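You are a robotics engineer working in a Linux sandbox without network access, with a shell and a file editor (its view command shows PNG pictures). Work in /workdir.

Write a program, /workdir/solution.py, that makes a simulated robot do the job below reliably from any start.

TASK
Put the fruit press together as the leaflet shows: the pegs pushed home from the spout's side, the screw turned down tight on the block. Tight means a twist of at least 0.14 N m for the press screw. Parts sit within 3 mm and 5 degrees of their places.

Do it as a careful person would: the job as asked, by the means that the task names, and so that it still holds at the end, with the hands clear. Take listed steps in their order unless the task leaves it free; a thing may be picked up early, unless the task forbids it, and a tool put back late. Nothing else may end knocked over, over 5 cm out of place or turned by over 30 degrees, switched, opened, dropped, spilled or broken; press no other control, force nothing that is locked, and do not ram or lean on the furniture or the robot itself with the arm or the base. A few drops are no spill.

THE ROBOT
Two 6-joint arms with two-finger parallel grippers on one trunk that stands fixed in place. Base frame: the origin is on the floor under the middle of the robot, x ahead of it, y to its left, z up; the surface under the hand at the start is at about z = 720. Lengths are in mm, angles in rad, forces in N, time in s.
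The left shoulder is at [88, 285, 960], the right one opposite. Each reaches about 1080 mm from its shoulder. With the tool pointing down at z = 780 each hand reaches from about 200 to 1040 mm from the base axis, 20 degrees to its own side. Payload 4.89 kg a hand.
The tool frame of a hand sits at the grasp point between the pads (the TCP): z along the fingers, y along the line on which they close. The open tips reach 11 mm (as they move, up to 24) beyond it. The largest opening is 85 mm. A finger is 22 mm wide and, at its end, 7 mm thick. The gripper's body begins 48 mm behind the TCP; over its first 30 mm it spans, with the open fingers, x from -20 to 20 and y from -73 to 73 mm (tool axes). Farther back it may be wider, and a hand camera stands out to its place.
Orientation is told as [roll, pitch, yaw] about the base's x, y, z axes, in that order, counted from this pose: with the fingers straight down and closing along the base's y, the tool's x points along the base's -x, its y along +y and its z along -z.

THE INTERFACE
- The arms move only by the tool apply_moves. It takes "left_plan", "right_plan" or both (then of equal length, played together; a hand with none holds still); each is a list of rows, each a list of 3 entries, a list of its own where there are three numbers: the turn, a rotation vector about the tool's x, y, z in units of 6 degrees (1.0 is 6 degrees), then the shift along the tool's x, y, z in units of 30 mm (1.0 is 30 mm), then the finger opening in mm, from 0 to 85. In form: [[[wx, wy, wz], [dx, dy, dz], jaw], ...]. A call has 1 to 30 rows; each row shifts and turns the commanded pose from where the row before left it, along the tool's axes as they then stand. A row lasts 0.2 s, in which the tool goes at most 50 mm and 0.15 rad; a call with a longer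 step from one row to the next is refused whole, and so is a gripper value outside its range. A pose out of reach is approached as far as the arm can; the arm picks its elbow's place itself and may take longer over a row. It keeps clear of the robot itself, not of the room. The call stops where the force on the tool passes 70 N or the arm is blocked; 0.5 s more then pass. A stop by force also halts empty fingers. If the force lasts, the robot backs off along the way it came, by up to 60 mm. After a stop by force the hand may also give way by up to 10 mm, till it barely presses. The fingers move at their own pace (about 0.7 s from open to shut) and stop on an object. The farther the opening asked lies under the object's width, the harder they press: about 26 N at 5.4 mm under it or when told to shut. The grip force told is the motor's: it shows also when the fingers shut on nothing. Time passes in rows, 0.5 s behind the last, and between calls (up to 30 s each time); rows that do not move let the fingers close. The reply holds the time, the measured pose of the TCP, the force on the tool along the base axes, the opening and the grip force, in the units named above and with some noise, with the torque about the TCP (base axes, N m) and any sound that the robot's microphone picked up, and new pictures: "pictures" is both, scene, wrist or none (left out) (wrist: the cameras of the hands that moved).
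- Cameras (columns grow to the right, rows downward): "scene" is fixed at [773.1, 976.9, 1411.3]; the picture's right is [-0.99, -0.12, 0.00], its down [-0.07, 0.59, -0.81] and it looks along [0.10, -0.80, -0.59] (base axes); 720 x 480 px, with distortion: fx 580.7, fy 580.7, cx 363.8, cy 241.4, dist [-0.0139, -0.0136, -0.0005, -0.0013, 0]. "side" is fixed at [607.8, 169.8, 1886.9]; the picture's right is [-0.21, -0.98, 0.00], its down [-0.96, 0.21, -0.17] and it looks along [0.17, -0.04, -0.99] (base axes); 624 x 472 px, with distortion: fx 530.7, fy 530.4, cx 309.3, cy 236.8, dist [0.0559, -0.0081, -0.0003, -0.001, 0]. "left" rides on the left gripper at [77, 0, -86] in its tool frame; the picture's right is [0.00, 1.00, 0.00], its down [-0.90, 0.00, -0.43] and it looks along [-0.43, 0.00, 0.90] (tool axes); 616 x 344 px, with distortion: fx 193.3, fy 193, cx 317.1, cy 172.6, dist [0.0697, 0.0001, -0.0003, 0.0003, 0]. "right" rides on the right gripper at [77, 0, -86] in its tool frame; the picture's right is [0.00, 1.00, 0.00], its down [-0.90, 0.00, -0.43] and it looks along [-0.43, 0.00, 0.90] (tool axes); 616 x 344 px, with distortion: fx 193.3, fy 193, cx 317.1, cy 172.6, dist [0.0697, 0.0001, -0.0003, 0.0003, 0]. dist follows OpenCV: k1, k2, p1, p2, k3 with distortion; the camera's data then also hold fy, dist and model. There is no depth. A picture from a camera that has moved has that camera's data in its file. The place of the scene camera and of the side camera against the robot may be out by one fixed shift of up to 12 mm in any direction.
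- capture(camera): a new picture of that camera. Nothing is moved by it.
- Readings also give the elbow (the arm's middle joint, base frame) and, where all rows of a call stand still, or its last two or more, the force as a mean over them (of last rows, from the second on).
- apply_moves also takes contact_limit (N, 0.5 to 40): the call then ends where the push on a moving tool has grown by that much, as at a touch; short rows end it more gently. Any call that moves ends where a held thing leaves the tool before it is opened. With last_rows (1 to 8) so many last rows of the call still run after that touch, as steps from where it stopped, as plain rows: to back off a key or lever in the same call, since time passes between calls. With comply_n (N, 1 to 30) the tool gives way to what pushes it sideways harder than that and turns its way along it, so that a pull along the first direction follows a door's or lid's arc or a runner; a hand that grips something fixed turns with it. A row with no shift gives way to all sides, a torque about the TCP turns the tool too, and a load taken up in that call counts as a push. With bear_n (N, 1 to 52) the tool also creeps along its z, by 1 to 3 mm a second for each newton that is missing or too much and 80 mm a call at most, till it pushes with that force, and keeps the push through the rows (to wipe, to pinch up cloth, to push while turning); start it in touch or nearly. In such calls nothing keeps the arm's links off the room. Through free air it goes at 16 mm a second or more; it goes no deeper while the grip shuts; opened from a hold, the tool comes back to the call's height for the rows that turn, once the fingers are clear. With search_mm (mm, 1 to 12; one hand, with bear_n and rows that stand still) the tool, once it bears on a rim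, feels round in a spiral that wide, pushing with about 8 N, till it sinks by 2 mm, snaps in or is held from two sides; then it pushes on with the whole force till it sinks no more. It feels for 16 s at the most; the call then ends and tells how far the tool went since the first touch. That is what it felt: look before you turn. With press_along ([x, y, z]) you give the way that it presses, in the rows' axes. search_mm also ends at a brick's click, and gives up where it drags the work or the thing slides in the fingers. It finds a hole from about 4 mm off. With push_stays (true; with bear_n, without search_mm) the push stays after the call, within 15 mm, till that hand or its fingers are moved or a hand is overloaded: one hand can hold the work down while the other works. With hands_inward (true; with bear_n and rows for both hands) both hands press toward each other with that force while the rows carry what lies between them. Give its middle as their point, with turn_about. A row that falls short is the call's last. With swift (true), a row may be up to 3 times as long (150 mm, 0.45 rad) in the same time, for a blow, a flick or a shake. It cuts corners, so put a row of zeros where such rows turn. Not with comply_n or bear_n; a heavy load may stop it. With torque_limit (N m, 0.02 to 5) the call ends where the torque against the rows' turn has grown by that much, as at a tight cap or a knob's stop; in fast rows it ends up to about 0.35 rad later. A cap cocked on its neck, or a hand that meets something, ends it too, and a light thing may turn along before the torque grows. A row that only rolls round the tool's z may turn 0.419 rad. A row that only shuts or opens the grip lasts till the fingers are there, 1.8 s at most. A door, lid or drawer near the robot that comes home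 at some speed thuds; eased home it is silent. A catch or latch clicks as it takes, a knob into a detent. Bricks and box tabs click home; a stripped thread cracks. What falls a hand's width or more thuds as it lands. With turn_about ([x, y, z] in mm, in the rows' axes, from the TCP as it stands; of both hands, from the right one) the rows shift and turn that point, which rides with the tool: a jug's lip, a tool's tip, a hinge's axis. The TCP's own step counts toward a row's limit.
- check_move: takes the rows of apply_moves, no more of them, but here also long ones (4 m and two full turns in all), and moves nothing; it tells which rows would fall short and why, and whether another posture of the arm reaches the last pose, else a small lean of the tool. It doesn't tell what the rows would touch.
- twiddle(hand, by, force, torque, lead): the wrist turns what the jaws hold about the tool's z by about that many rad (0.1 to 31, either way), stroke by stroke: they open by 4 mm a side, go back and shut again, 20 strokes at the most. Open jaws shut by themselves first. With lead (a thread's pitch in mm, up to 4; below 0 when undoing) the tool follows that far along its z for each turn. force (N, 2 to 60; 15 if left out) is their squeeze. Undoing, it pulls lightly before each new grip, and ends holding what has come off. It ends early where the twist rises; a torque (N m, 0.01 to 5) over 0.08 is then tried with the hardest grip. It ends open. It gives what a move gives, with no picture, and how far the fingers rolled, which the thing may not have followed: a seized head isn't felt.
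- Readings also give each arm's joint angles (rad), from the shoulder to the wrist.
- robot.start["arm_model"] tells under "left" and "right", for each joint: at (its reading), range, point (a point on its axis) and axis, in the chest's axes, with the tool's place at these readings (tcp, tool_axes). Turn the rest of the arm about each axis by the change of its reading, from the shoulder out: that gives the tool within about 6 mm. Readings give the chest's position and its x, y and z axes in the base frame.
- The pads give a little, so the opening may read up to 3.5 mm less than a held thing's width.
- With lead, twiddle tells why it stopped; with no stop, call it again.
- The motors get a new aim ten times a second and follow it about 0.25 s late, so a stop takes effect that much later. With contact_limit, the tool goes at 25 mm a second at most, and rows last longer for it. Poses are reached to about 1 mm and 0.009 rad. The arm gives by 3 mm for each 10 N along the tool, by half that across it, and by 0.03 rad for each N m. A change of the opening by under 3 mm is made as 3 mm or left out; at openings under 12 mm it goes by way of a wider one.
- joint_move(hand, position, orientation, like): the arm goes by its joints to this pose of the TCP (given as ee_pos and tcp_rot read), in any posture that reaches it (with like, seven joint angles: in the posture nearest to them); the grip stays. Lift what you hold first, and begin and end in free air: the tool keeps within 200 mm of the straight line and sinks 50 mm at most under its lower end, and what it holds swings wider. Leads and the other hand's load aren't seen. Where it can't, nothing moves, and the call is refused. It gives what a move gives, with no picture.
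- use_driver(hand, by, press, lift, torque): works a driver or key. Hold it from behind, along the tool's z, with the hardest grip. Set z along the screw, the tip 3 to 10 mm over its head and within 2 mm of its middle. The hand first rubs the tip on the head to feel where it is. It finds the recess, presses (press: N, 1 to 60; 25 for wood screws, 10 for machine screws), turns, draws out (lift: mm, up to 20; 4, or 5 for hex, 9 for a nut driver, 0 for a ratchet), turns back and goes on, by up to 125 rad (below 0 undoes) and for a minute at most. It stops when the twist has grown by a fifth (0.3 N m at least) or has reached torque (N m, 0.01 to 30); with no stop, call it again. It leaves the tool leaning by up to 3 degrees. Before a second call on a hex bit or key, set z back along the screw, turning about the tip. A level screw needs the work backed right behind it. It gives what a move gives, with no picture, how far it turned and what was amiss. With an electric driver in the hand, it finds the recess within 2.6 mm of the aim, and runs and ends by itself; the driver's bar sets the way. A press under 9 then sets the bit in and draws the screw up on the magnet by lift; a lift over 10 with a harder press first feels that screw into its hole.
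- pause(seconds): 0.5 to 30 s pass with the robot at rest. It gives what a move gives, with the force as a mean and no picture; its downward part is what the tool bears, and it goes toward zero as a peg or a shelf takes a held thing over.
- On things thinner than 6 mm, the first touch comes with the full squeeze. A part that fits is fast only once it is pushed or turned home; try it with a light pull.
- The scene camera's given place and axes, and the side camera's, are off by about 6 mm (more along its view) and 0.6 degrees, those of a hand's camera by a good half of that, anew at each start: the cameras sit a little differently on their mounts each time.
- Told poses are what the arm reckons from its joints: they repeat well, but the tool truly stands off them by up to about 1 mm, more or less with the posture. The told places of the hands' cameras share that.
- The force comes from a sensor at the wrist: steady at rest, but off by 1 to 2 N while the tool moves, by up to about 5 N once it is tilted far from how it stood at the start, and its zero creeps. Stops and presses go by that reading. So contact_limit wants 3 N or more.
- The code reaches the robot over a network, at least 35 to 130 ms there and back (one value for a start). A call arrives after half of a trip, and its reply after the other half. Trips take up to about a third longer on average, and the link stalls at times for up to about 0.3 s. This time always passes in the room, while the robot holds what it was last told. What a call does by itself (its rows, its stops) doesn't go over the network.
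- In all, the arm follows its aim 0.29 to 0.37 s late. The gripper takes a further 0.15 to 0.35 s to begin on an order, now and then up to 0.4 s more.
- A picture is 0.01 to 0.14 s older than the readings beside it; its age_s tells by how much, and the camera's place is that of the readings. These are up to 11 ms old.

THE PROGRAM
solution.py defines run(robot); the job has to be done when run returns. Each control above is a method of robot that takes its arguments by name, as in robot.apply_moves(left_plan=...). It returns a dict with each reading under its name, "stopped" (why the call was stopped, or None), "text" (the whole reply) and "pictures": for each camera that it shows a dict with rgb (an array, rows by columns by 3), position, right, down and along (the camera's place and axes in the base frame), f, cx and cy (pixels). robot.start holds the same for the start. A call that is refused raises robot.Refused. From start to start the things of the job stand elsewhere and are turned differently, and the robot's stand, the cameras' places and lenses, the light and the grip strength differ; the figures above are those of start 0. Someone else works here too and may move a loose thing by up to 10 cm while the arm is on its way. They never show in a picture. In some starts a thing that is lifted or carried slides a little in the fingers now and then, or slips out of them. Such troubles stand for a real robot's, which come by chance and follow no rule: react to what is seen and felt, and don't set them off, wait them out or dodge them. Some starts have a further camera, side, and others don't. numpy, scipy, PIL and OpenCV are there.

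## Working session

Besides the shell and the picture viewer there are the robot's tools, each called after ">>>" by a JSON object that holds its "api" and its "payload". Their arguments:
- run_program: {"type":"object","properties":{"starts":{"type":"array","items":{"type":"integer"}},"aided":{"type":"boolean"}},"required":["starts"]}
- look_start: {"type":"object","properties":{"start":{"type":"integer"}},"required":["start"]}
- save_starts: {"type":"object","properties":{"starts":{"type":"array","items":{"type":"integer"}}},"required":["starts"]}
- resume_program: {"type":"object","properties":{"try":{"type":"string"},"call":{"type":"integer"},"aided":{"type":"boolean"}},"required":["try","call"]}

Start 0 reads:
t: 0.0
left_ee_pos: [683.6, 413.1, 1038.4]
left_tcp_rot: [0.0, 0.0, -0.002]
left_force: [0.0, 0.0, 0.0]
left_ft_torque: [0.0, 0.0, 0.0]
left_width: 85.1
left_grasp_force: 0.1
left_joint angles: [-0.206, 0.302, 0.0, 1.489, 1.791, 1.571, -0.206]
left_elbow: [185.1, 439.0, 1366.0]
right_ee_pos: [653.1, -284.0, 1075.8]
right_tcp_rot: [0.0, 0.0, 0.0]
right_force: [0.0, 0.0, 0.0]
right_ft_torque: [0.0, 0.0, 0.0]
right_width: 85.1
right_grasp_force: 0.1
right_joint angles: [0.003, 0.25, 0.0, 1.459, 1.709, 1.571, 0.003]
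right_elbow: [165.0, -413.1, 1371.9]
chest position: [0.2, -0.2, 960.1]
chest axes: [[1.0, -0.0002, 0.0], [0.0002, 1.0, 0.0], [0.0, 0.0, 1.0]]
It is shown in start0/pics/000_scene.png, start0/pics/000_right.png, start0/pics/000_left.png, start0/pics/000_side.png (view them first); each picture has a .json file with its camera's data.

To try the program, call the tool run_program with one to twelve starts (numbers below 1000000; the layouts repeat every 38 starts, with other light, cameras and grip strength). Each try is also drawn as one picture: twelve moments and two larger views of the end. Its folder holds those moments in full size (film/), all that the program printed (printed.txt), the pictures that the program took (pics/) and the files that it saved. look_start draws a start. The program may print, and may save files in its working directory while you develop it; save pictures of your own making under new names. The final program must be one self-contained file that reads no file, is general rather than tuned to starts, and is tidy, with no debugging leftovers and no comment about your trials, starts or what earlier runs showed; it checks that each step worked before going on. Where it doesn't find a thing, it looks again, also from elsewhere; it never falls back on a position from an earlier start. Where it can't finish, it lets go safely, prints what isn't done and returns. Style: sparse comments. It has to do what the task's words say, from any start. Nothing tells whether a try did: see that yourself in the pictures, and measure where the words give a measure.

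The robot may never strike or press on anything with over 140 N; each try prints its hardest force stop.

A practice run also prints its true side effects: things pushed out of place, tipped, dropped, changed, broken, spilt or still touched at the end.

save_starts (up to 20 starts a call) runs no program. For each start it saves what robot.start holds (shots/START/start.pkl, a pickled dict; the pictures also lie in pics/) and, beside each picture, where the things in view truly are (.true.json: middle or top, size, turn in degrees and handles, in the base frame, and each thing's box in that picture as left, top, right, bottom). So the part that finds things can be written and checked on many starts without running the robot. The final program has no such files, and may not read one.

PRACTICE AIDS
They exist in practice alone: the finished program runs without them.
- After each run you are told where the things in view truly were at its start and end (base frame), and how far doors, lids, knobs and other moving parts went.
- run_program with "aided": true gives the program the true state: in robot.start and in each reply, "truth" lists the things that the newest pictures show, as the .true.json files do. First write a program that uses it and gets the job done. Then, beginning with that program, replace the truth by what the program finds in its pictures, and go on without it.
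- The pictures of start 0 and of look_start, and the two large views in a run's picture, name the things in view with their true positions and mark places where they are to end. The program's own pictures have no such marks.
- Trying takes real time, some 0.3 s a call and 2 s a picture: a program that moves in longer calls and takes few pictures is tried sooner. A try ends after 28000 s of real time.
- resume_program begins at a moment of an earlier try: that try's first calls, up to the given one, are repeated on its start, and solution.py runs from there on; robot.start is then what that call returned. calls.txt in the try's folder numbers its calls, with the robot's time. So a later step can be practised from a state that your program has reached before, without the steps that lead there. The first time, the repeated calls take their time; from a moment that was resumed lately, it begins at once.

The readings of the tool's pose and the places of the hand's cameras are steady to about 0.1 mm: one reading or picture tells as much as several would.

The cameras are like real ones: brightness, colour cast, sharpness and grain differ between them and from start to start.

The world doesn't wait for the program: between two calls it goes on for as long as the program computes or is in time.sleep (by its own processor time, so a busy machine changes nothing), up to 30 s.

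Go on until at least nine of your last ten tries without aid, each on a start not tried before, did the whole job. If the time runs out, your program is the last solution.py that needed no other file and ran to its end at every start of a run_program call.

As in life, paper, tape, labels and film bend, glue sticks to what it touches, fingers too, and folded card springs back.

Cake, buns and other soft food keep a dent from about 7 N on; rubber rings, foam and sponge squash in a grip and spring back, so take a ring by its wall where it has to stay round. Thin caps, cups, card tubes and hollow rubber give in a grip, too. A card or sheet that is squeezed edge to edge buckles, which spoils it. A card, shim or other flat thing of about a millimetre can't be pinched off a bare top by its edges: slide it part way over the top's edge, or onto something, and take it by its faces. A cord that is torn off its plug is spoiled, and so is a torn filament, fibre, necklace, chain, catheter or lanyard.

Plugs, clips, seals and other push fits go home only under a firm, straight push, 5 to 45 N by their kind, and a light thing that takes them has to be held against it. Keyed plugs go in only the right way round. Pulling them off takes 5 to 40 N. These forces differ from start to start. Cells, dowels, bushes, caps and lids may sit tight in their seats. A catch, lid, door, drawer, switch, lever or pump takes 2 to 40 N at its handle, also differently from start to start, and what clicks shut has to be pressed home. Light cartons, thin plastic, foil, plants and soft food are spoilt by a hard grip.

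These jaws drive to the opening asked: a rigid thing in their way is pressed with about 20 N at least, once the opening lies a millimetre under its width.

```bash
cd /workdir; ls -laR . | head -100; nproc; free -g; python3 --version; python3 -c "import numpy, scipy, cv2, PIL; print(numpy.__version__, scipy.__version__, cv2.__version__, PIL.__version__)"
```

```text
.:
total 16
drwxr-xr-x  4 agent agent 4096 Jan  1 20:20 .
drwxr-xr-x 22 root  root  4096 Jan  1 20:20 ..
drwxr-xr-x  2 agent agent 4096 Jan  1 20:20 pics
drwxr-xr-x  3 agent agent 4096 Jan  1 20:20 start0

./pics:
total 8
drwxr-xr-x 2 agent agent 4096 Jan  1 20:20 .
drwxr-xr-x 4 agent agent 4096 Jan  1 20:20 ..

./start0:
total 12
drwxr-xr-x 3 agent agent 4096 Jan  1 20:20 .
drwxr-xr-x 4 agent agent 4096 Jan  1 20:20 ..
drwxr-xr-x 2 agent agent 4096 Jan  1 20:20 pics

./start0/pics:
total 1616
drwxr-xr-x 2 agent agent   4096 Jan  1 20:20 .
drwxr-xr-x 3 agent agent   4096 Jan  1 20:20 ..
-rw-r--r-- 1 agent agent    270 Jan  1  1970 000_left.json
-rw-r--r-- 1 agent agent 288971 Jan  1  1970 000_left.png
-rw-r--r-- 1 agent agent    269 Jan  1  1970 000_right.json
-rw-r--r-- 1 agent agent 325822 Jan  1  1970 000_right.png
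-rw-r--r-- 1 agent agent    278 Jan  1  1970 000_scene.json
-rw-r--r-- 1 agent agent 516052 Jan  1  1970 000_scene.png
-rw-r--r-- 1 agent agent    274 Jan  1  1970 000_side.json
-rw-r--r-- 1 agent agent 492631 Jan  1  1970 000_side.png
2
               total        used        free      shared  buff/cache   available
Mem:               3           0           3           0           0           3
Swap:              0           0           0
Python 3.13.15
2.3.5 1.16.1 4.12.0 12.3.0
```

View /workdir/start0/pics/000_scene.png

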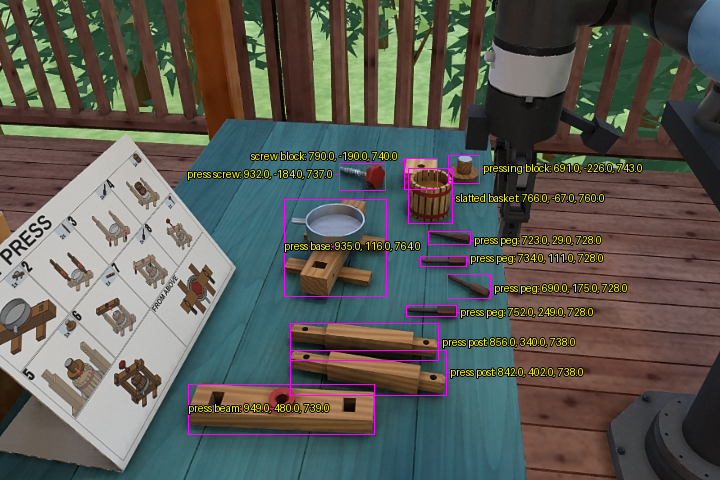

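View /workdir/start0/pics/000_side.png

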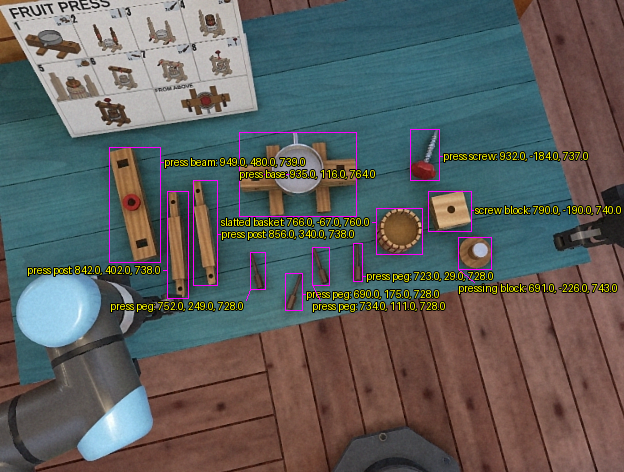

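View /workdir/start0/pics/000_left.png

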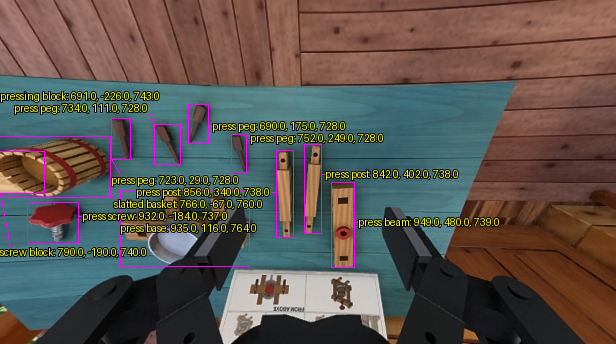

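View /workdir/start0/pics/000_right.png

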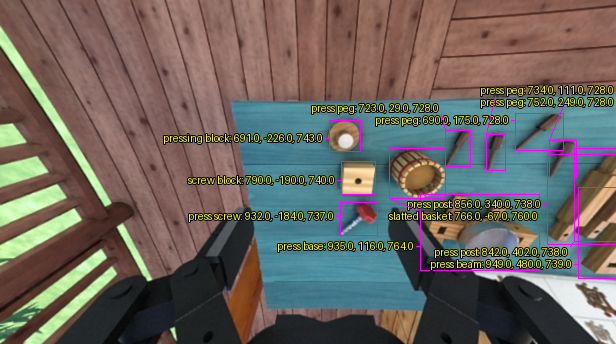

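>>> {"api": "save_starts", "payload": {"starts": [0,1,2,3,4,5,6,7,8,9,10,11,12,13,14,15,16,17,18,19]}}

```text
shots/0: start.pkl, pics/000_scene.true.json, pics/000_right.true.json, pics/000_left.true.json, pics/000_side.true.json
shots/1: start.pkl, pics/000_scene.true.json, pics/000_right.true.json, pics/000_left.true.json, pics/000_side.true.json
shots/2: start.pkl, pics/000_scene.true.json, pics/000_right.true.json, pics/000_left.true.json, pics/000_side.true.json
shots/3: start.pkl, pics/000_scene.true.json, pics/000_right.true.json, pics/000_left.true.json, pics/000_side.true.json
shots/4: start.pkl, pics/000_scene.true.json, pics/000_right.true.json, pics/000_left.true.json, pics/000_side.true.json
shots/5: start.pkl, pics/000_scene.true.json, pics/000_right.true.json, pics/000_left.true.json, pics/000_side.true.json
shots/6: start.pkl, pics/000_scene.true.json, pics/000_right.true.json, pics/000_left.true.json, pics/000_side.true.json
shots/7: start.pkl, pics/000_scene.true.json, pics/000_right.true.json, pics/000_left.true.json, pics/000_side.true.json
shots/8: start.pkl, pics/000_scene.true.json, pics/000_right.true.json, pics/000_left.true.json, pics/000_side.true.json
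shots/9: start.pkl, pics/000_scene.true.json, pics/000_right.true.json, pics/000_left.true.json, pics/000_side.true.json
shots/10: start.pkl, pics/000_scene.true.json, pics/000_right.true.json, pics/000_left.true.json, pics/000_side.true.json
shots/11: start.pkl, pics/000_scene.true.json, pics/000_right.true.json, pics/000_left.true.json, pics/000_side.true.json
shots/12: start.pkl, pics/000_scene.true.json, pics/000_right.true.json, pics/000_left.true.json, pics/000_side.true.json
shots/13: start.pkl, pics/000_scene.true.json, pics/000_right.true.json, pics/000_left.true.json, pics/000_side.true.json
shots/14: start.pkl, pics/000_scene.true.json, pics/000_right.true.json, pics/000_left.true.json, pics/000_side.true.json
shots/15: start.pkl, pics/000_scene.true.json, pics/000_right.true.json, pics/000_left.true.json, pics/000_side.true.json
shots/16: start.pkl, pics/000_scene.true.json, pics/000_right.true.json, pics/000_left.true.json, pics/000_side.true.json
shots/17: start.pkl, pics/000_scene.true.json, pics/000_right.true.json, pics/000_left.true.json, pics/000_side.true.json
shots/18: start.pkl, pics/000_scene.true.json, pics/000_right.true.json, pics/000_left.true.json, pics/000_side.true.json
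shots/19: start.pkl, pics/000_scene.true.json, pics/000_right.true.json, pics/000_left.true.json, pics/000_side.true.json
```

```bash
cd /workdir; cat start0/pics/*.json; ls -R shots | head -40
```

```text
{"position": [608.0, 413.3, 1123.4], "right": [0.0017, 1.0, 0.0002], "down": [0.9024, -0.0016, 0.431], "along": [0.431, -0.0006, -0.9024], "f": 193.3, "cx": 317.1, "cy": 172.6, "fy": 193.0, "dist": [0.0697, 0.0001, -0.0003, 0.0003, 0], "model": "radial", "age_s": 0.033}{"position": [575.7, -283.9, 1162.9], "right": [0.001, 1.0, 0.0006], "down": [0.9024, -0.0012, 0.431], "along": [0.431, 0.0001, -0.9024], "f": 193.3, "cx": 317.1, "cy": 172.6, "fy": 193.0, "dist": [0.0697, 0.0001, -0.0003, 0.0003, 0], "model": "radial", "age_s": 0.013}{"position": [773.1, 976.9, 1411.3], "right": [-0.9925, -0.1225, 0.0], "down": [-0.0725, 0.5869, -0.8064], "along": [0.0988, -0.8003, -0.5914], "f": 580.7, "cx": 363.8, "cy": 241.4, "fy": 580.7, "dist": [-0.0139, -0.0136, -0.0005, -0.0013, 0], "model": "radial", "age_s": 0.043}{"position": [607.8, 169.8, 1886.9], "right": [-0.211, -0.9775, 0.0], "down": [-0.9634, 0.208, -0.1689], "along": [0.1651, -0.0356, -0.9856], "f": 530.7, "cx": 309.3, "cy": 236.8, "fy": 530.4, "dist": [0.0559, -0.0081, -0.0003, -0.001, 0], "model": "radial", "age_s": 0.014}shots:
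0
1
10
11
12
13
14
15
16
17
18
19
2
3
4
5
6
7
8
9

shots/0:
pics
start.pkl

shots/0/pics:
000_left.json
000_left.png
000_left.true.json
000_right.json
000_right.png
000_right.true.json
000_scene.json
000_scene.png
000_scene.true.json
000_side.json
000_side.png
000_side.true.json
```

>>> {"api": "save_starts", "payload": {"starts": [20,21,22,23,24,25,26,27,28,29,30,31,32,33,34,35,36,37]}}

```text
shots/20: start.pkl, pics/000_scene.true.json, pics/000_right.true.json, pics/000_left.true.json, pics/000_side.true.json
shots/21: start.pkl, pics/000_scene.true.json, pics/000_right.true.json, pics/000_left.true.json, pics/000_side.true.json
shots/22: start.pkl, pics/000_scene.true.json, pics/000_right.true.json, pics/000_left.true.json, pics/000_side.true.json
shots/23: start.pkl, pics/000_scene.true.json, pics/000_right.true.json, pics/000_left.true.json, pics/000_side.true.json
shots/24: start.pkl, pics/000_scene.true.json, pics/000_right.true.json, pics/000_left.true.json, pics/000_side.true.json
shots/25: start.pkl, pics/000_scene.true.json, pics/000_right.true.json, pics/000_left.true.json, pics/000_side.true.json
shots/26: start.pkl, pics/000_scene.true.json, pics/000_right.true.json, pics/000_left.true.json, pics/000_side.true.json
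shots/27: start.pkl, pics/000_scene.true.json, pics/000_right.true.json, pics/000_left.true.json, pics/000_side.true.json
shots/28: start.pkl, pics/000_scene.true.json, pics/000_right.true.json, pics/000_left.true.json, pics/000_side.true.json
shots/29: start.pkl, pics/000_scene.true.json, pics/000_right.true.json, pics/000_left.true.json, pics/000_side.true.json
shots/30: start.pkl, pics/000_scene.true.json, pics/000_right.true.json, pics/000_left.true.json, pics/000_side.true.json
shots/31: start.pkl, pics/000_scene.true.json, pics/000_right.true.json, pics/000_left.true.json, pics/000_side.true.json
shots/32: start.pkl, pics/000_scene.true.json, pics/000_right.true.json, pics/000_left.true.json, pics/000_side.true.json
shots/33: start.pkl, pics/000_scene.true.json, pics/000_right.true.json, pics/000_left.true.json, pics/000_side.true.json
shots/34: start.pkl, pics/000_scene.true.json, pics/000_right.true.json, pics/000_left.true.json, pics/000_side.true.json
shots/35: start.pkl, pics/000_scene.true.json, pics/000_right.true.json, pics/000_left.true.json, pics/000_side.true.json
shots/36: start.pkl, pics/000_scene.true.json, pics/000_right.true.json, pics/000_left.true.json, pics/000_side.true.json
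shots/37: start.pkl, pics/000_scene.true.json, pics/000_right.true.json, pics/000_left.true.json, pics/000_side.true.json
```

```bash
cd /workdir; python3 -c "
import json,pickle
print(json.dumps(json.load(open('shots/0/pics/000_side.true.json')),indent=None))
s=pickle.load(open('shots/0/start.pkl','rb'))
for k,v in s.items():
    if k=='pictures':
        for c,p in v.items(): print(c,{a:(b if a!='rgb' else b.shape) for a,b in p.items()})
    else: print(k,':',v)
"
```

```text
{"time_s": 0.0, "things": [{"name": "press base", "centre": [935.0, 116.0, 764.0], "size": [250.0, 163.0, 89.0], "yaw": 82.0, "tilt": 0, "foot_top_z": [720.0, 809.0], "box": [239, 132, 356, 216]}, {"name": "press post", "centre": [856.0, 340.0, 738.0], "size": [26.0, 36.0, 230.0], "yaw": -92.0, "tilt": 90, "foot_top_z": [720.0, 756.0], "box": [193, 180, 217, 285]}, {"name": "press post", "centre": [842.0, 402.0, 738.0], "size": [26.0, 36.0, 230.0], "yaw": -95.0, "tilt": 90, "foot_top_z": [720.0, 756.0], "box": [167, 191, 188, 298]}, {"name": "press peg", "centre": [752.0, 249.0, 728.0], "size": [17.0, 17.0, 83.0], "yaw": -86.0, "tilt": 90, "foot_top_z": [720.0, 737.0], "box": [250, 252, 265, 289]}, {"name": "press peg", "centre": [690.0, 175.0, 728.0], "size": [17.0, 17.0, 83.0], "yaw": -121.0, "tilt": 90, "foot_top_z": [720.0, 737.0], "box": [285, 273, 302, 310]}, {"name": "press peg", "centre": [734.0, 111.0, 728.0], "size": [17.0, 17.0, 83.0], "yaw": -83.0, "tilt": 90, "foot_top_z": [720.0, 737.0], "box": [312, 247, 329, 285]}, {"name": "press peg", "centre": [723.0, 29.0, 728.0], "size": [17.0, 17.0, 83.0], "yaw": -102.0, "tilt": 90, "foot_top_z": [720.0, 737.0], "box": [353, 243, 362, 281]}, {"name": "slatted basket", "centre": [766.0, -67.0, 760.0], "size": [85.0, 86.0, 80.0], "yaw": -1.0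, "tilt": 0, "foot_top_z": [720.0, 800.0], "box": [376, 208, 422, 254]}, {"name": "pressing block", "centre": [691.0, -226.0, 743.0], "size": [69.0, 69.0, 46.0], "yaw": -65.0, "tilt": 0, "foot_top_z": [720.0, 766.0], "box": [458, 237, 491, 269]}, {"name": "press beam", "centre": [949.0, 480.0, 739.0], "size": [250.0, 48.0, 38.0], "yaw": 4.0, "tilt": 0, "foot_top_z": [720.0, 758.0], "box": [109, 147, 160, 262]}, {"name": "press screw", "centre": [932.0, -184.0, 737.0], "size": [50.0, 58.0, 118.0], "yaw": -34.0, "tilt": 80, "foot_top_z": [701.0, 772.0], "box": [410, 129, 439, 180]}, {"name": "screw block", "centre": [790.0, -190.0, 740.0], "size": [70.0, 70.0, 40.0], "yaw": -90.0, "tilt": 0, "foot_top_z": [720.0, 760.0], "box": [428, 191, 471, 231]}]}
stopped : None
text : t: 0.0
left_ee_pos: [683.6, 413.1, 1038.4]
left_tcp_rot: [0.0, 0.0, -0.002]
left_force: [0.0, 0.0, 0.0]
left_ft_torque: [0.0, 0.0, 0.0]
left_width: 85.1
left_grasp_force: 0.1
left_joint angles: [-0.206, 0.302, 0.0, 1.489, 1.791, 1.571, -0.206]
left_elbow: [185.1, 439.0, 1366.0]
right_ee_pos: [653.1, -284.0, 1075.8]
right_tcp_rot: [0.0, 0.0, 0.0]
right_force: [0.0, 0.0, 0.0]
right_ft_torque: [0.0, 0.0, 0.0]
right_width: 85.1
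right_grasp_force: 0.1
right_joint angles: [0.003, 0.25, 0.0, 1.459, 1.709, 1.571, 0.003]
right_elbow: [165.0, -413.1, 1371.9]
chest position: [0.2, -0.2, 960.1]
chest axes: [[1.0, -0.0002, 0.0], [0.0002, 1.0, 0.0], [0.0, 0.0, 1.0]]
t : 0.0
left_ee_pos : [683.6, 413.1, 1038.4]
left_tcp_rot : [0.0, 0.0, -0.002]
left_force : [0.0, 0.0, 0.0]
left_ft_torque : [0.0, 0.0, 0.0]
left_width : 85.1
left_grasp_force : 0.1
left_joint angles : [-0.206, 0.302, 0.0, 1.489, 1.791, 1.571, -0.206]
left_elbow : [185.1, 439.0, 1366.0]
right_ee_pos : [653.1, -284.0, 1075.8]
right_tcp_rot : [0.0, 0.0, 0.0]
right_force : [0.0, 0.0, 0.0]
right_ft_torque : [0.0, 0.0, 0.0]
right_width : 85.1
right_grasp_force : 0.1
right_joint angles : [0.003, 0.25, 0.0, 1.459, 1.709, 1.571, 0.003]
right_elbow : [165.0, -413.1, 1371.9]
chest position : [0.2, -0.2, 960.1]
chest axes : [[1.0, -0.0002, 0.0], [0.0002, 1.0, 0.0], [0.0, 0.0, 1.0]]
scene {'position': array([ 773.1,  976.9, 1411.3]), 'right': array([-0.9925, -0.1225,  0.    ]), 'down': array([-0.0725,  0.5869, -0.8064]), 'along': array([ 0.0988, -0.8003, -0.5914]), 'f': 580.7, 'cx': 363.8, 'cy': 241.4, 'fy': 580.7, 'dist': array([-0.0139, -0.0136, -0.0005, -0.0013,  0.    ]), 'model': 'radial', 'age_s': 0.043, 'rgb': (480, 720, 3)}
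right {'position': array([ 575.7, -283.9, 1162.9]), 'right': array([1.e-03, 1.e+00, 6.e-04]), 'down': array([ 0.9024, -0.0012,  0.431 ]), 'along': array([ 4.310e-01,  1.000e-04, -9.024e-01]), 'f': 193.3, 'cx': 317.1, 'cy': 172.6, 'fy': 193.0, 'dist': array([ 0.0697,  0.0001, -0.0003,  0.0003,  0.    ]), 'model': 'radial', 'age_s': 0.013, 'rgb': (344, 616, 3)}
left {'position': array([ 608. ,  413.3, 1123.4]), 'right': array([1.7e-03, 1.0e+00, 2.0e-04]), 'down': array([ 0.9024, -0.0016,  0.431 ]), 'along': array([ 4.310e-01, -6.000e-04, -9.024e-01]), 'f': 193.3, 'cx': 317.1, 'cy': 172.6, 'fy': 193.0, 'dist': array([ 0.0697,  0.0001, -0.0003,  0.0003,  0.    ]), 'model': 'radial', 'age_s': 0.033, 'rgb': (344, 616, 3)}
side {'position': array([ 607.8,  169.8, 1886.9]), 'right': array([-0.211 , -0.9775,  0.    ]), 'down': array([-0.9634,  0.208 , -0.1689]), 'along': array([ 0.1651, -0.0356, -0.9856]), 'f': 530.7, 'cx': 309.3, 'cy': 236.8, 'fy': 530.4, 'dist': array([ 0.0559, -0.0081, -0.0003, -0.001 ,  0.    ]), 'model': 'radial', 'age_s': 0.014, 'rgb': (472, 624, 3)}
arm_model : {'left': {'at': [-0.2056, 0.30212, 0.0, 1.48842, 1.79071, 1.57027, -0.20647], 'range': [[-2.96706, 2.96706], [-1.65806, 1.95477], [0.0, 0.0], [0.03491, 2.86234], [-1.15192, 4.76475], [-2.96706, 2.96706], [-3.05433, 3.05433]], 'point': [[60.0, 420.0, 0.0], [88.2, 284.9, 0.0], [88.2, 284.9, 0.0], [185.2, 439.0, 405.7], [559.8, 517.1, 320.3], [585.7, 392.8, 320.3], [683.6, 413.2, 220.3]], 'axis': [[0.0, 0.0, -1.0], [-0.2042, 0.9789, 0.0], [0.0, 0.0, 0.0], [-0.2042, 0.9789, 0.0], [0.2042, -0.9789, 0.0], [0.9789, 0.2042, 0.0001], [-0.0002, 0.0005, 1.0]], 'slides': [False, False, False, False, False, False, False], 'tcp': [683.6, 413.1, 78.3], 'tool_axes': [[-1.0, 0.0009, -0.0002], [0.0009, 1.0, -0.0005],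 [0.0002, -0.0005, -1.0]]}, 'right': {'at': [0.00349, 0.25028, 0.0, 1.45857, 1.70903, 1.5708, 0.00349], 'range': [[-2.96706, 2.96706], [-1.65806, 1.95477], [0.0, 0.0], [0.03491, 2.86234], [-1.15192, 4.76475], [-2.96706, 2.96706], [-3.05433, 3.05433]], 'point': [[60.0, -420.0, 0.0], [59.5, -282.0, 0.0], [59.5, -282.0, 0.0], [165.2, -412.6, 411.8], [553.5, -411.3, 357.9], [553.0, -284.3, 357.9], [653.1, -283.9, 257.9]], 'axis': [[0.0, 0.0, 1.0], [-0.0035, 1.0, 0.0], [0.0, 0.0, 0.0], [-0.0035, 1.0, 0.0], [0.0035, -1.0, 0.0], [-1.0, -0.0035, -0.0003], [0.0003, 0.0, -1.0]], 'slides': [False, False, False, False, False, False, False], 'tcp': [653.1, -283.9, 115.8], 'tool_axes': [[-1.0, -0.0001, -0.0003], [-0.0001, 1.0, 0.0], [0.0003, 0.0, -1.0]]}}
```

```bash
cd /workdir; mkdir -p dev/v; cat > dev/common.py <<'E'
import json,pickle,glob,numpy as np,cv2
def load(s):
    return pickle.load(open(f'/workdir/shots/{s}/start.pkl','rb'))
def truth(s):
    out={}
    for c in ['side','scene','left','right']:
        try: t=json.load(open(f'/workdir/shots/{s}/pics/000_{c}.true.json'))
        except Exception: continue
        for th in t['things']:
            out[(th['name'],tuple(th['centre']))]=th
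    return list(out.values())
E
python3 -c "
import sys; sys.path.insert(0,'dev')
from common import *
for s in range(38):
    S=load(s); T=truth(s)
    print(s,list(S['pictures']),S['left_ee_pos'],S['right_ee_pos'],S['chest position'],len(T), S['pictures']['scene']['position'], {k:p['rgb'].shape for k,p in S['pictures'].items()})
for s in range(38):
    T=truth(s)
    print(s)
    for t in sorted(T,key=lambda t:t['name']): print('   ',t['name'],t['centre'],t['size'],t['yaw'],t['tilt'],t['foot_top_z'])
" > dev/all.txt; head -38 dev/all.txt; sed -n 39,130p dev/all.txt
```

```text
0 ['scene', 'right', 'left', 'side'] [683.6, 413.1, 1038.4] [653.1, -284.0, 1075.8] [0.2, -0.2, 960.1] 12 [ 773.1  976.9 1411.3] {'scene': (480, 720, 3), 'right': (344, 616, 3), 'left': (344, 616, 3), 'side': (472, 624, 3)}
1 ['scene', 'right', 'left', 'side'] [547.3, 123.1, 999.1] [682.6, -399.6, 1040.3] [0.2, 0.0, 960.0] 12 [1111.1 -592.1 1671.8] {'scene': (480, 720, 3), 'right': (344, 616, 3), 'left': (344, 616, 3), 'side': (472, 624, 3)}
2 ['scene', 'right', 'left', 'side'] [636.7, 295.0, 1027.4] [557.1, -209.2, 988.2] [-0.0, 0.1, 959.8] 12 [ 429.4 -350.2 1704.2] {'scene': (480, 720, 3), 'right': (344, 616, 3), 'left': (344, 616, 3), 'side': (472, 624, 3)}
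3 ['scene', 'right', 'left', 'side'] [612.8, 373.1, 1017.6] [627.2, -277.5, 1025.2] [-0.0, -0.0, 960.1] 12 [ 610.6  939.8 1457.4] {'scene': (480, 720, 3), 'right': (344, 616, 3), 'left': (344, 616, 3), 'side': (472, 624, 3)}
4 ['scene', 'right', 'left', 'side'] [692.3, 354.6, 1010.7] [625.5, -209.4, 1037.4] [-0.2, 0.1, 960.1] 12 [1367.    19.3 1653.6] {'scene': (480, 720, 3), 'right': (344, 616, 3), 'left': (344, 616, 3), 'side': (472, 624, 3)}
5 ['scene', 'right', 'left', 'side'] [550.3, 266.2, 1007.9] [598.3, -202.8, 1029.8] [0.1, -0.0, 959.9] 12 [ 277.1 1172.3 1690.1] {'scene': (480, 720, 3), 'right': (344, 616, 3), 'left': (344, 616, 3), 'side': (472, 624, 3)}
6 ['scene', 'right', 'left', 'side'] [648.7, 303.4, 995.9] [587.4, -222.9, 989.1] [0.1, -0.0, 960.0] 12 [ 647.5 -464.9 1552.5] {'scene': (480, 720, 3), 'right': (344, 616, 3), 'left': (344, 616, 3), 'side': (472, 624, 3)}
7 ['scene', 'right', 'left', 'side'] [499.6, 254.0, 1069.4] [654.9, -294.0, 1077.0] [-0.1, -0.1, 960.1] 12 [ 466.   828.3 1410.4] {'scene': (480, 720, 3), 'right': (344, 616, 3), 'left': (344, 616, 3), 'side': (472, 624, 3)}
8 ['scene', 'right', 'left', 'side'] [662.7, 343.3, 990.3] [539.5, -153.1, 1068.3] [0.0, -0.1, 960.0] 12 [ 974.8  646.7 1667. ] {'scene': (480, 720, 3), 'right': (344, 616, 3), 'left': (344, 616, 3), 'side': (472, 624, 3)}
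9 ['scene', 'right', 'left', 'side'] [668.1, 396.5, 1079.1] [588.4, -200.6, 1019.1] [0.1, -0.0, 960.1] 12 [ 405.2  872.5 1395.7] {'scene': (480, 720, 3), 'right': (344, 616, 3), 'left': (344, 616, 3), 'side': (472, 624, 3)}
10 ['scene', 'right', 'left', 'side'] [511.5, 229.5, 1078.1] [619.6, -239.3, 1050.0] [-0.1, 0.1, 960.0] 12 [ 404.1 1067.  1708.5] {'scene': (480, 720, 3), 'right': (344, 616, 3), 'left': (344, 616, 3), 'side': (472, 624, 3)}
11 ['scene', 'right', 'left', 'side'] [528.7, 185.9, 1083.4] [600.9, -369.2, 1055.4] [0.0, 0.0, 959.9] 12 [ 379.3  733.7 1496. ] {'scene': (480, 720, 3), 'right': (344, 616, 3), 'left': (344, 616, 3), 'side': (472, 624, 3)}
12 ['scene', 'right', 'left', 'side'] [532.4, 175.7, 996.9] [681.6, -230.5, 985.2] [-0.0, -0.0, 960.0] 12 [ 540.5  730.8 1541.9] {'scene': (480, 720, 3), 'right': (344, 616, 3), 'left': (344, 616, 3), 'side': (472, 624, 3)}
13 ['scene', 'right', 'left', 'side'] [546.0, 127.1, 1019.3] [518.3, -213.8, 1095.2] [0.1, 0.1, 959.9] 12 [ 655.6  887.6 1518.7] {'scene': (480, 720, 3), 'right': (344, 616, 3), 'left': (344, 616, 3), 'side': (472, 624, 3)}
14 ['scene', 'right', 'left', 'side'] [597.4, 336.2, 1089.4] [570.8, -218.6, 1001.3] [-0.0, -0.1, 959.9] 12 [ 145.7  726.9 1470.8] {'scene': (480, 720, 3), 'right': (344, 616, 3), 'left': (344, 616, 3), 'side': (472, 624, 3)}
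15 ['scene', 'right', 'left', 'side'] [589.8, 264.9, 1070.7] [691.9, -310.1, 1034.6] [0.0, 0.1, 959.9] 12 [ 934.8 -635.7 1603.1] {'scene': (480, 720, 3), 'right': (344, 616, 3), 'left': (344, 616, 3), 'side': (472, 624, 3)}
16 ['scene', 'right', 'left', 'side'] [528.2, 187.5, 1053.2] [601.8, -306.3, 1020.9] [-0.1, 0.2, 960.0] 12 [ 447.7  817.5 1492.1] {'scene': (480, 720, 3), 'right': (344, 616, 3), 'left': (344, 616, 3), 'side': (472, 624, 3)}
17 ['scene', 'right', 'left', 'side'] [641.3, 209.6, 1069.7] [627.0, -334.2, 1082.1] [-0.2, -0.0, 959.8] 12 [ 182.8 -711.7 1390. ] {'scene': (480, 720, 3), 'right': (344, 616, 3), 'left': (344, 616, 3), 'side': (472, 624, 3)}
18 ['scene', 'right', 'left', 'side'] [558.3, 250.1, 1002.2] [523.9, -200.7, 1090.4] [-0.0, -0.1, 960.1] 12 [ 603.8 -512.4 1641.9] {'scene': (480, 720, 3), 'right': (344, 616, 3), 'left': (344, 616, 3), 'side': (472, 624, 3)}
19 ['scene', 'right', 'left', 'side'] [581.6, 136.3, 1063.2] [592.7, -411.5, 1042.9] [0.0, 0.0, 960.0] 12 [ 601.9  493.  1736.8] {'scene': (480, 720, 3), 'right': (344, 616, 3), 'left': (344, 616, 3), 'side': (472, 624, 3)}
20 ['scene', 'right', 'left', 'side'] [530.3, 181.9, 1076.0] [656.6, -299.2, 1078.4] [-0.0, -0.2, 960.0] 12 [ 590.7  865.2 1505.7] {'scene': (480, 720, 3), 'right': (344, 616, 3), 'left': (344, 616, 3), 'side': (472, 624, 3)}
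21 ['scene', 'right', 'left', 'side'] [552.9, 229.2, 1055.1] [583.8, -270.9, 1073.4] [0.1, 0.1, 959.9] 12 [ 359.3 1541.2 1794.3] {'scene': (480, 720, 3), 'right': (344, 616, 3), 'left': (344, 616, 3), 'side': (472, 624, 3)}
22 ['scene', 'right', 'left', 'side'] [572.2, 215.4, 1051.9] [639.5, -249.6, 1007.1] [0.1, -0.0, 959.9] 12 [ 252.8 1188.2 1593.2] {'scene': (480, 720, 3), 'right': (344, 616, 3), 'left': (344, 616, 3), 'side': (472, 624, 3)}
23 ['scene', 'right', 'left', 'side'] [590.2, 271.8, 1064.3] [610.1, -296.0, 1087.2] [-0.0, -0.0, 960.1] 12 [ 724.8  713.4 1515.6] {'scene': (480, 720, 3), 'right': (344, 616, 3), 'left': (344, 616, 3), 'side': (472, 624, 3)}
24 ['scene', 'right', 'left', 'side'] [509.5, 232.6, 1037.9] [608.8, -205.5, 1078.1] [0.1, -0.0, 960.0] 12 [ 489.8  755.6 1557.2] {'scene': (480, 720, 3), 'right': (344, 616, 3), 'left': (344, 616, 3), 'side': (472, 624, 3)}
25 ['scene', 'right', 'left', 'side'] [602.1, 243.4, 1092.8] [545.9, -128.2, 1018.0] [-0.2, 0.1, 960.0] 12 [ 594.2  774.2 1577.1] {'scene': (480, 720, 3), 'right': (344, 616, 3), 'left': (344, 616, 3), 'side': (472, 624, 3)}
26 ['scene', 'right', 'left', 'side'] [532.1, 296.5, 1056.3] [574.1, -238.2, 1048.0] [-0.2, 0.1, 960.2] 12 [ 512.4  616.3 1654.4] {'scene': (480, 720, 3), 'right': (344, 616, 3), 'left': (344, 616, 3), 'side': (472, 624, 3)}
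27 ['scene', 'right', 'left', 'side'] [597.1, 283.0, 1092.4] [629.5, -294.6, 1076.1] [-0.1, -0.1, 960.1] 12 [1160.1 -299.9 1649.9] {'scene': (480, 720, 3), 'right': (344, 616, 3), 'left': (344, 616, 3), 'side': (472, 624, 3)}
28 ['scene', 'right', 'left', 'side'] [628.0, 393.1, 1050.2] [529.0, -185.9, 1022.5] [-0.0, -0.1, 959.9] 12 [ 156.6  737.9 1372.2] {'scene': (480, 720, 3), 'right': (344, 616, 3), 'left': (344, 616, 3), 'side': (472, 624, 3)}
29 ['scene', 'right', 'left', 'side'] [594.3, 272.8, 1079.4] [636.1, -262.5, 1055.6] [-0.1, -0.1, 960.1] 12 [ 533.1  874.6 1586.4] {'scene': (480, 720, 3), 'right': (344, 616, 3), 'left': (344, 616, 3), 'side': (472, 624, 3)}
30 ['scene', 'right', 'left', 'side'] [630.1, 138.0, 1047.4] [567.8, -373.5, 1080.7] [0.1, 0.1, 959.9] 12 [1011.4  651.9 1521.3] {'scene': (480, 720, 3), 'right': (344, 616, 3), 'left': (344, 616, 3), 'side': (472, 624, 3)}
31 ['scene', 'right', 'left', 'side'] [603.0, 237.5, 1013.2] [686.1, -341.5, 991.4] [0.0, -0.1, 959.9] 12 [ 658.3  701.8 1554. ] {'scene': (480, 720, 3), 'right': (344, 616, 3), 'left': (344, 616, 3), 'side': (472, 624, 3)}
32 ['scene', 'right', 'left', 'side'] [573.0, 158.7, 1065.1] [638.0, -388.5, 1078.1] [0.1, -0.2, 959.9] 12 [ 755.4  868.9 1382.5] {'scene': (480, 720, 3), 'right': (344, 616, 3), 'left': (344, 616, 3), 'side': (472, 624, 3)}
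33 ['scene', 'right', 'left', 'side'] [629.9, 368.6, 1094.5] [692.8, -243.4, 987.7] [-0.2, -0.1, 960.1] 12 [ 785.9 1015.2 1444. ] {'scene': (480, 720, 3), 'right': (344, 616, 3), 'left': (344, 616, 3), 'side': (472, 624, 3)}
34 ['scene', 'right', 'left', 'side'] [533.2, 172.9, 1041.5] [607.8, -209.6, 1023.0] [0.0, 0.2, 959.9] 12 [1091.   549.  1680.7] {'scene': (480, 720, 3), 'right': (344, 616, 3), 'left': (344, 616, 3), 'side': (472, 624, 3)}
35 ['scene', 'right', 'left', 'side'] [603.3, 158.7, 1028.7] [535.6, -279.5, 1042.9] [-0.2, -0.2, 959.9] 12 [ 539.6 -581.3 1582.4] {'scene': (480, 720, 3), 'right': (344, 616, 3), 'left': (344, 616, 3), 'side': (472, 624, 3)}
36 ['scene', 'right', 'left', 'side'] [624.0, 311.5, 1060.9] [601.8, -296.0, 1077.3] [-0.0, -0.0, 959.8] 12 [  15.3 1340.5 1824.1] {'scene': (480, 720, 3), 'right': (344, 616, 3), 'left': (344, 616, 3), 'side': (472, 624, 3)}
37 ['scene', 'right', 'left', 'side'] [602.6, 185.8, 996.3] [661.7, -283.5, 1091.3] [-0.1, -0.1, 960.0] 12 [ 176.6 -277.1 1610.1] {'scene': (480, 720, 3), 'right': (344, 616, 3), 'left': (344, 616, 3), 'side': (472, 624, 3)}
0
    press base [935.0, 116.0, 764.0] [250.0, 163.0, 89.0] 82.0 0 [720.0, 809.0]
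    press beam [949.0, 480.0, 739.0] [250.0, 48.0, 38.0] 4.0 0 [720.0, 758.0]
    press peg [752.0, 249.0, 728.0] [17.0, 17.0, 83.0] -86.0 90 [720.0, 737.0]
    press peg [690.0, 175.0, 728.0] [17.0, 17.0, 83.0] -121.0 90 [720.0, 737.0]
    press peg [734.0, 111.0, 728.0] [17.0, 17.0, 83.0] -83.0 90 [720.0, 737.0]
    press peg [723.0, 29.0, 728.0] [17.0, 17.0, 83.0] -102.0 90 [720.0, 737.0]
    press post [856.0, 340.0, 738.0] [26.0, 36.0, 230.0] -92.0 90 [720.0, 756.0]
    press post [842.0, 402.0, 738.0] [26.0, 36.0, 230.0] -95.0 90 [720.0, 756.0]
    press screw [932.0, -184.0, 737.0] [50.0, 58.0, 118.0] -34.0 80 [701.0, 772.0]
    pressing block [691.0, -226.0, 743.0] [69.0, 69.0, 46.0] -65.0 0 [720.0, 766.0]
    screw block [790.0, -190.0, 740.0] [70.0, 70.0, 40.0] -90.0 0 [720.0, 760.0]
    slatted basket [766.0, -67.0, 760.0] [85.0, 86.0, 80.0] -1.0 0 [720.0, 800.0]
1
    press base [870.0, -40.0, 764.0] [250.0, 163.0, 89.0] -86.0 0 [720.0, 809.0]
    press beam [820.0, 329.0, 739.0] [250.0, 48.0, 38.0] -1.0 0 [720.0, 758.0]
    press peg [686.0, 93.0, 728.0] [17.0, 17.0, 83.0] -93.0 90 [720.0, 737.0]
    press peg [714.0, 37.0, 728.0] [17.0, 17.0, 83.0] -79.0 90 [720.0, 737.0]
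    press peg [706.0, -23.0, 728.0] [17.0, 17.0, 83.0] -70.0 90 [720.0, 737.0]
    press peg [695.0, -90.0, 728.0] [17.0, 17.0, 83.0] -112.0 90 [720.0, 737.0]
    press post [809.0, 171.0, 738.0] [26.0, 36.0, 230.0] -84.0 90 [720.0, 756.0]
    press post [802.0, 244.0, 738.0] [26.0, 36.0, 230.0] -98.0 90 [720.0, 756.0]
    press screw [820.0, -473.0, 737.0] [50.0, 58.0, 118.0] -149.0 80 [701.0, 772.0]
    pressing block [687.0, -364.0, 743.0] [69.0, 69.0, 46.0] -85.0 0 [720.0, 766.0]
    screw block [790.0, -340.0, 740.0] [70.0, 70.0, 40.0] -90.0 0 [720.0, 760.0]
    slatted basket [1049.0, -199.0, 760.0] [85.0, 86.0, 80.0] -68.0 0 [720.0, 800.0]
2
    press base [987.0, -37.0, 764.0] [250.0, 163.0, 89.0] 91.0 0 [720.0, 809.0]
    press beam [854.0, 484.0, 739.0] [250.0, 48.0, 38.0] 168.0 0 [720.0, 758.0]
    press peg [685.0, 206.0, 728.0] [17.0, 17.0, 83.0] -104.0 90 [720.0, 737.0]
    press peg [682.0, 131.0, 728.0] [17.0, 17.0, 83.0] -61.0 90 [720.0, 737.0]
    press peg [834.0, 94.0, 728.0] [17.0, 17.0, 83.0] -60.0 90 [720.0, 737.0]
    press peg [825.0, -124.0, 728.0] [17.0, 17.0, 83.0] -106.0 90 [720.0, 737.0]
    press post [924.0, 198.0, 738.0] [26.0, 36.0, 230.0] -74.0 90 [720.0, 756.0]
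    press post [921.0, 354.0, 738.0] [26.0, 36.0, 230.0] -76.0 90 [720.0, 756.0]
    press screw [826.0, -329.0, 737.0] [50.0, 58.0, 118.0] -29.0 80 [701.0, 772.0]
    pressing block [819.0, -20.0, 743.0] [69.0, 69.0, 46.0] -77.0 0 [720.0, 766.0]
    screw block [790.0, -240.0, 740.0] [70.0, 70.0, 40.0] -90.0 0 [720.0, 760.0]
    slatted basket [681.0, -170.0, 760.0] [85.0, 86.0, 80.0] 88.0 0 [720.0, 800.0]
3
    press base [933.0, 71.0, 764.0] [250.0, 163.0, 89.0] -106.0 0 [720.0, 809.0]
    press beam [915.0, 520.0, 739.0] [250.0, 48.0, 38.0] -57.0 0 [720.0, 758.0]
    press peg [732.0, 195.0, 728.0] [17.0, 17.0, 83.0] -90.0 90 [720.0, 737.0]
    press peg [749.0, 130.0, 728.0] [17.0, 17.0, 83.0] -91.0 90 [720.0, 737.0]
    press peg [710.0, 88.0, 728.0] [17.0, 17.0, 83.0] -89.0 90 [720.0, 737.0]
    press peg [734.0, 38.0, 728.0] [17.0, 17.0, 83.0] -70.0 90 [720.0, 737.0]
    press post [789.0, 255.0, 738.0] [26.0, 36.0, 230.0] -84.0 90 [720.0, 756.0]
    press post [830.0, 339.0, 738.0] [26.0, 36.0, 230.0] -90.0 90 [720.0, 756.0]
    press screw [928.0, -277.0, 737.0] [50.0, 58.0, 118.0] -68.0 80 [701.0, 772.0]
    pressing block [742.0, -115.0, 743.0] [69.0, 69.0, 46.0] 69.0 0 [720.0, 766.0]
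    screw block [790.0, -240.0, 740.0] [70.0, 70.0, 40.0] -90.0 0 [720.0, 760.0]
    slatted basket [910.0, -135.0, 760.0] [85.0, 86.0, 80.0] -90.0 0 [720.0, 800.0]
4
    press base [843.0, 88.0, 764.0] [250.0, 163.0, 89.0] 67.0 0 [720.0, 809.0]
    press beam [875.0, 445.0, 739.0] [250.0, 48.0, 38.0] -174.0 0 [720.0, 758.0]
    press peg [639.0, 174.0, 728.0] [17.0, 17.0, 83.0] -96.0 90 [720.0, 737.0]
    press peg [636.0, 131.0, 728.0] [17.0, 17.0, 83.0] -94.0 90 [720.0, 737.0]
    press peg [632.0, 67.0, 728.0] [17.0, 17.0, 83.0] -101.0 90 [720.0, 737.0]
    press peg [656.0, -22.0, 728.0] [17.0, 17.0, 83.0] -79.0 90 [720.0, 737.0]
    press post [785.0, 292.0, 738.0] [26.0, 36.0, 230.0] -91.0 90 [720.0, 756.0]
    press post [784.0, 359.0, 738.0] [26.0, 36.0, 230.0] -93.0 90 [720.0, 756.0]
    press screw [591.0, -146.0, 737.0] [50.0, 58.0, 118.0] -113.0 80 [701.0, 772.0]
    pressing block [943.0, -287.0, 743.0] [69.0, 69.0, 46.0] -136.0 0 [720.0, 766.0]
    screw block [740.0, -240.0, 740.0] [70.0, 70.0, 40.0] -90.0 0 [720.0, 760.0]
    slatted basket [938.0, -150.0, 760.0] [85.0, 86.0, 80.0] 36.0 0 [720.0, 800.0]
5
    press base [856.0, 37.0, 764.0] [250.0, 163.0, 89.0] -62.0 0 [720.0, 809.0]
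    press beam [701.0, 510.0, 739.0] [250.0, 48.0, 38.0] -91.0 0 [720.0, 758.0]
    press peg [631.0, 143.0, 728.0] [17.0, 17.0, 83.0] -88.0 90 [720.0, 737.0]
    press peg [638.0, 67.0, 728.0] [17.0, 17.0, 83.0] -92.0 90 [720.0, 737.0]
    press peg [648.0, 2.0, 728.0] [17.0, 17.0, 83.0] -92.0 90 [720.0, 737.0]
    press peg [630.0, -67.0, 728.0] [17.0, 17.0, 83.0] -85.0 90 [720.0, 737.0]
    press post [724.0, 239.0, 738.0] [26.0, 36.0, 230.0] -83.0 90 [720.0, 756.0]
    press post [713.0, 325.0, 738.0] [26.0, 36.0, 230.0] -91.0 90 [720.0, 756.0]
    press screw [898.0, -369.0, 737.0] [50.0, 58.0, 118.0] -146.0 80 [701.0, 772.0]
    pressing block [789.0, -183.0, 743.0] [69.0, 69.0, 46.0] -179.0 0 [720.0, 766.0]
    screw block [740.0, -290.0, 740.0] [70.0, 70.0, 40.0] -90.0 0 [720.0, 760.0]
    slatted basket [913.0, -218.0, 760.0] [85.0, 86.0, 80.0] 137.0 0 [720.0, 800.0]
6
    press base [924.0, 101.0, 764.0] [250.0, 163.0, 89.0] 116.0 0 [720.0, 809.0]
    press beam [891.0, 471.0, 739.0] [250.0, 48.0, 38.0] -175.0 0 [720.0, 758.0]
    press peg [734.0, 219.0, 728.0] [17.0, 17.0, 83.0] -69.0 90 [720.0, 737.0]
    press peg [717.0, 166.0, 728.0] [17.0, 17.0, 83.0] -93.0 90 [720.0, 737.0]
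    press peg [692.0, 79.0, 728.0] [17.0, 17.0, 83.0] -72.0 90 [720.0, 737.0]
    press peg [734.0, 5.0, 728.0] [17.0, 17.0, 83.0] -87.0 90 [720.0, 737.0]
    press post [873.0, 301.0, 738.0] [26.0, 36.0, 230.0] -86.0 90 [720.0, 756.0]
    press post [907.0, 368.0, 738.0] [26.0, 36.0, 230.0] -81.0 90 [720.0, 756.0]
    press screw [851.0, -111.0, 737.0] [50.0, 58.0, 118.0] 19.0 80 [701.0, 772.0]
    pressing block [710.0, -61.0, 743.0] [69.0, 69.0, 46.0] 100.0 0 [720.0, 766.0]
    screw block [790.0, -240.0, 740.0] [70.0, 70.0, 40.0] -90.0 0 [720.0, 760.0]
    slatted basket [964.0, -162.0, 760.0] [85.0, 86.0, 80.0] 159.0 0 [720.0, 800.0]
7
```

```bash
cd /workdir; python3 -c "
import sys; sys.path.insert(0,'dev')
from common import *
for g in range(4):
    ims=[]
    for s in range(g*12,min(38,g*12+12)):
        S=load(s); im=S['pictures']['side']['rgb'][:,:,::-1].copy()
        im=cv2.resize(im,(468,354),interpolation=cv2.INTER_AREA)
        cv2.putText(im,str(s),(5,25),0,0.9,(0,255,255),2)
        ims.append(im)
    while len(ims)<12: ims.append(ims[0]*0)
    cv2.imwrite(f'dev/v/side{g}.png',np.vstack([np.hstack(ims[i*4:i*4+4]) for i in range(3)]))
S=load(0)
im=S['pictures']['scene']['rgb'][:,:,::-1]
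cv2.imwrite('dev/v/a.png',cv2.resize(im[120:480,0:540],None,fx=3,fy=3,interpolation=cv2.INTER_CUBIC))
"
```

```text
(no output)
```

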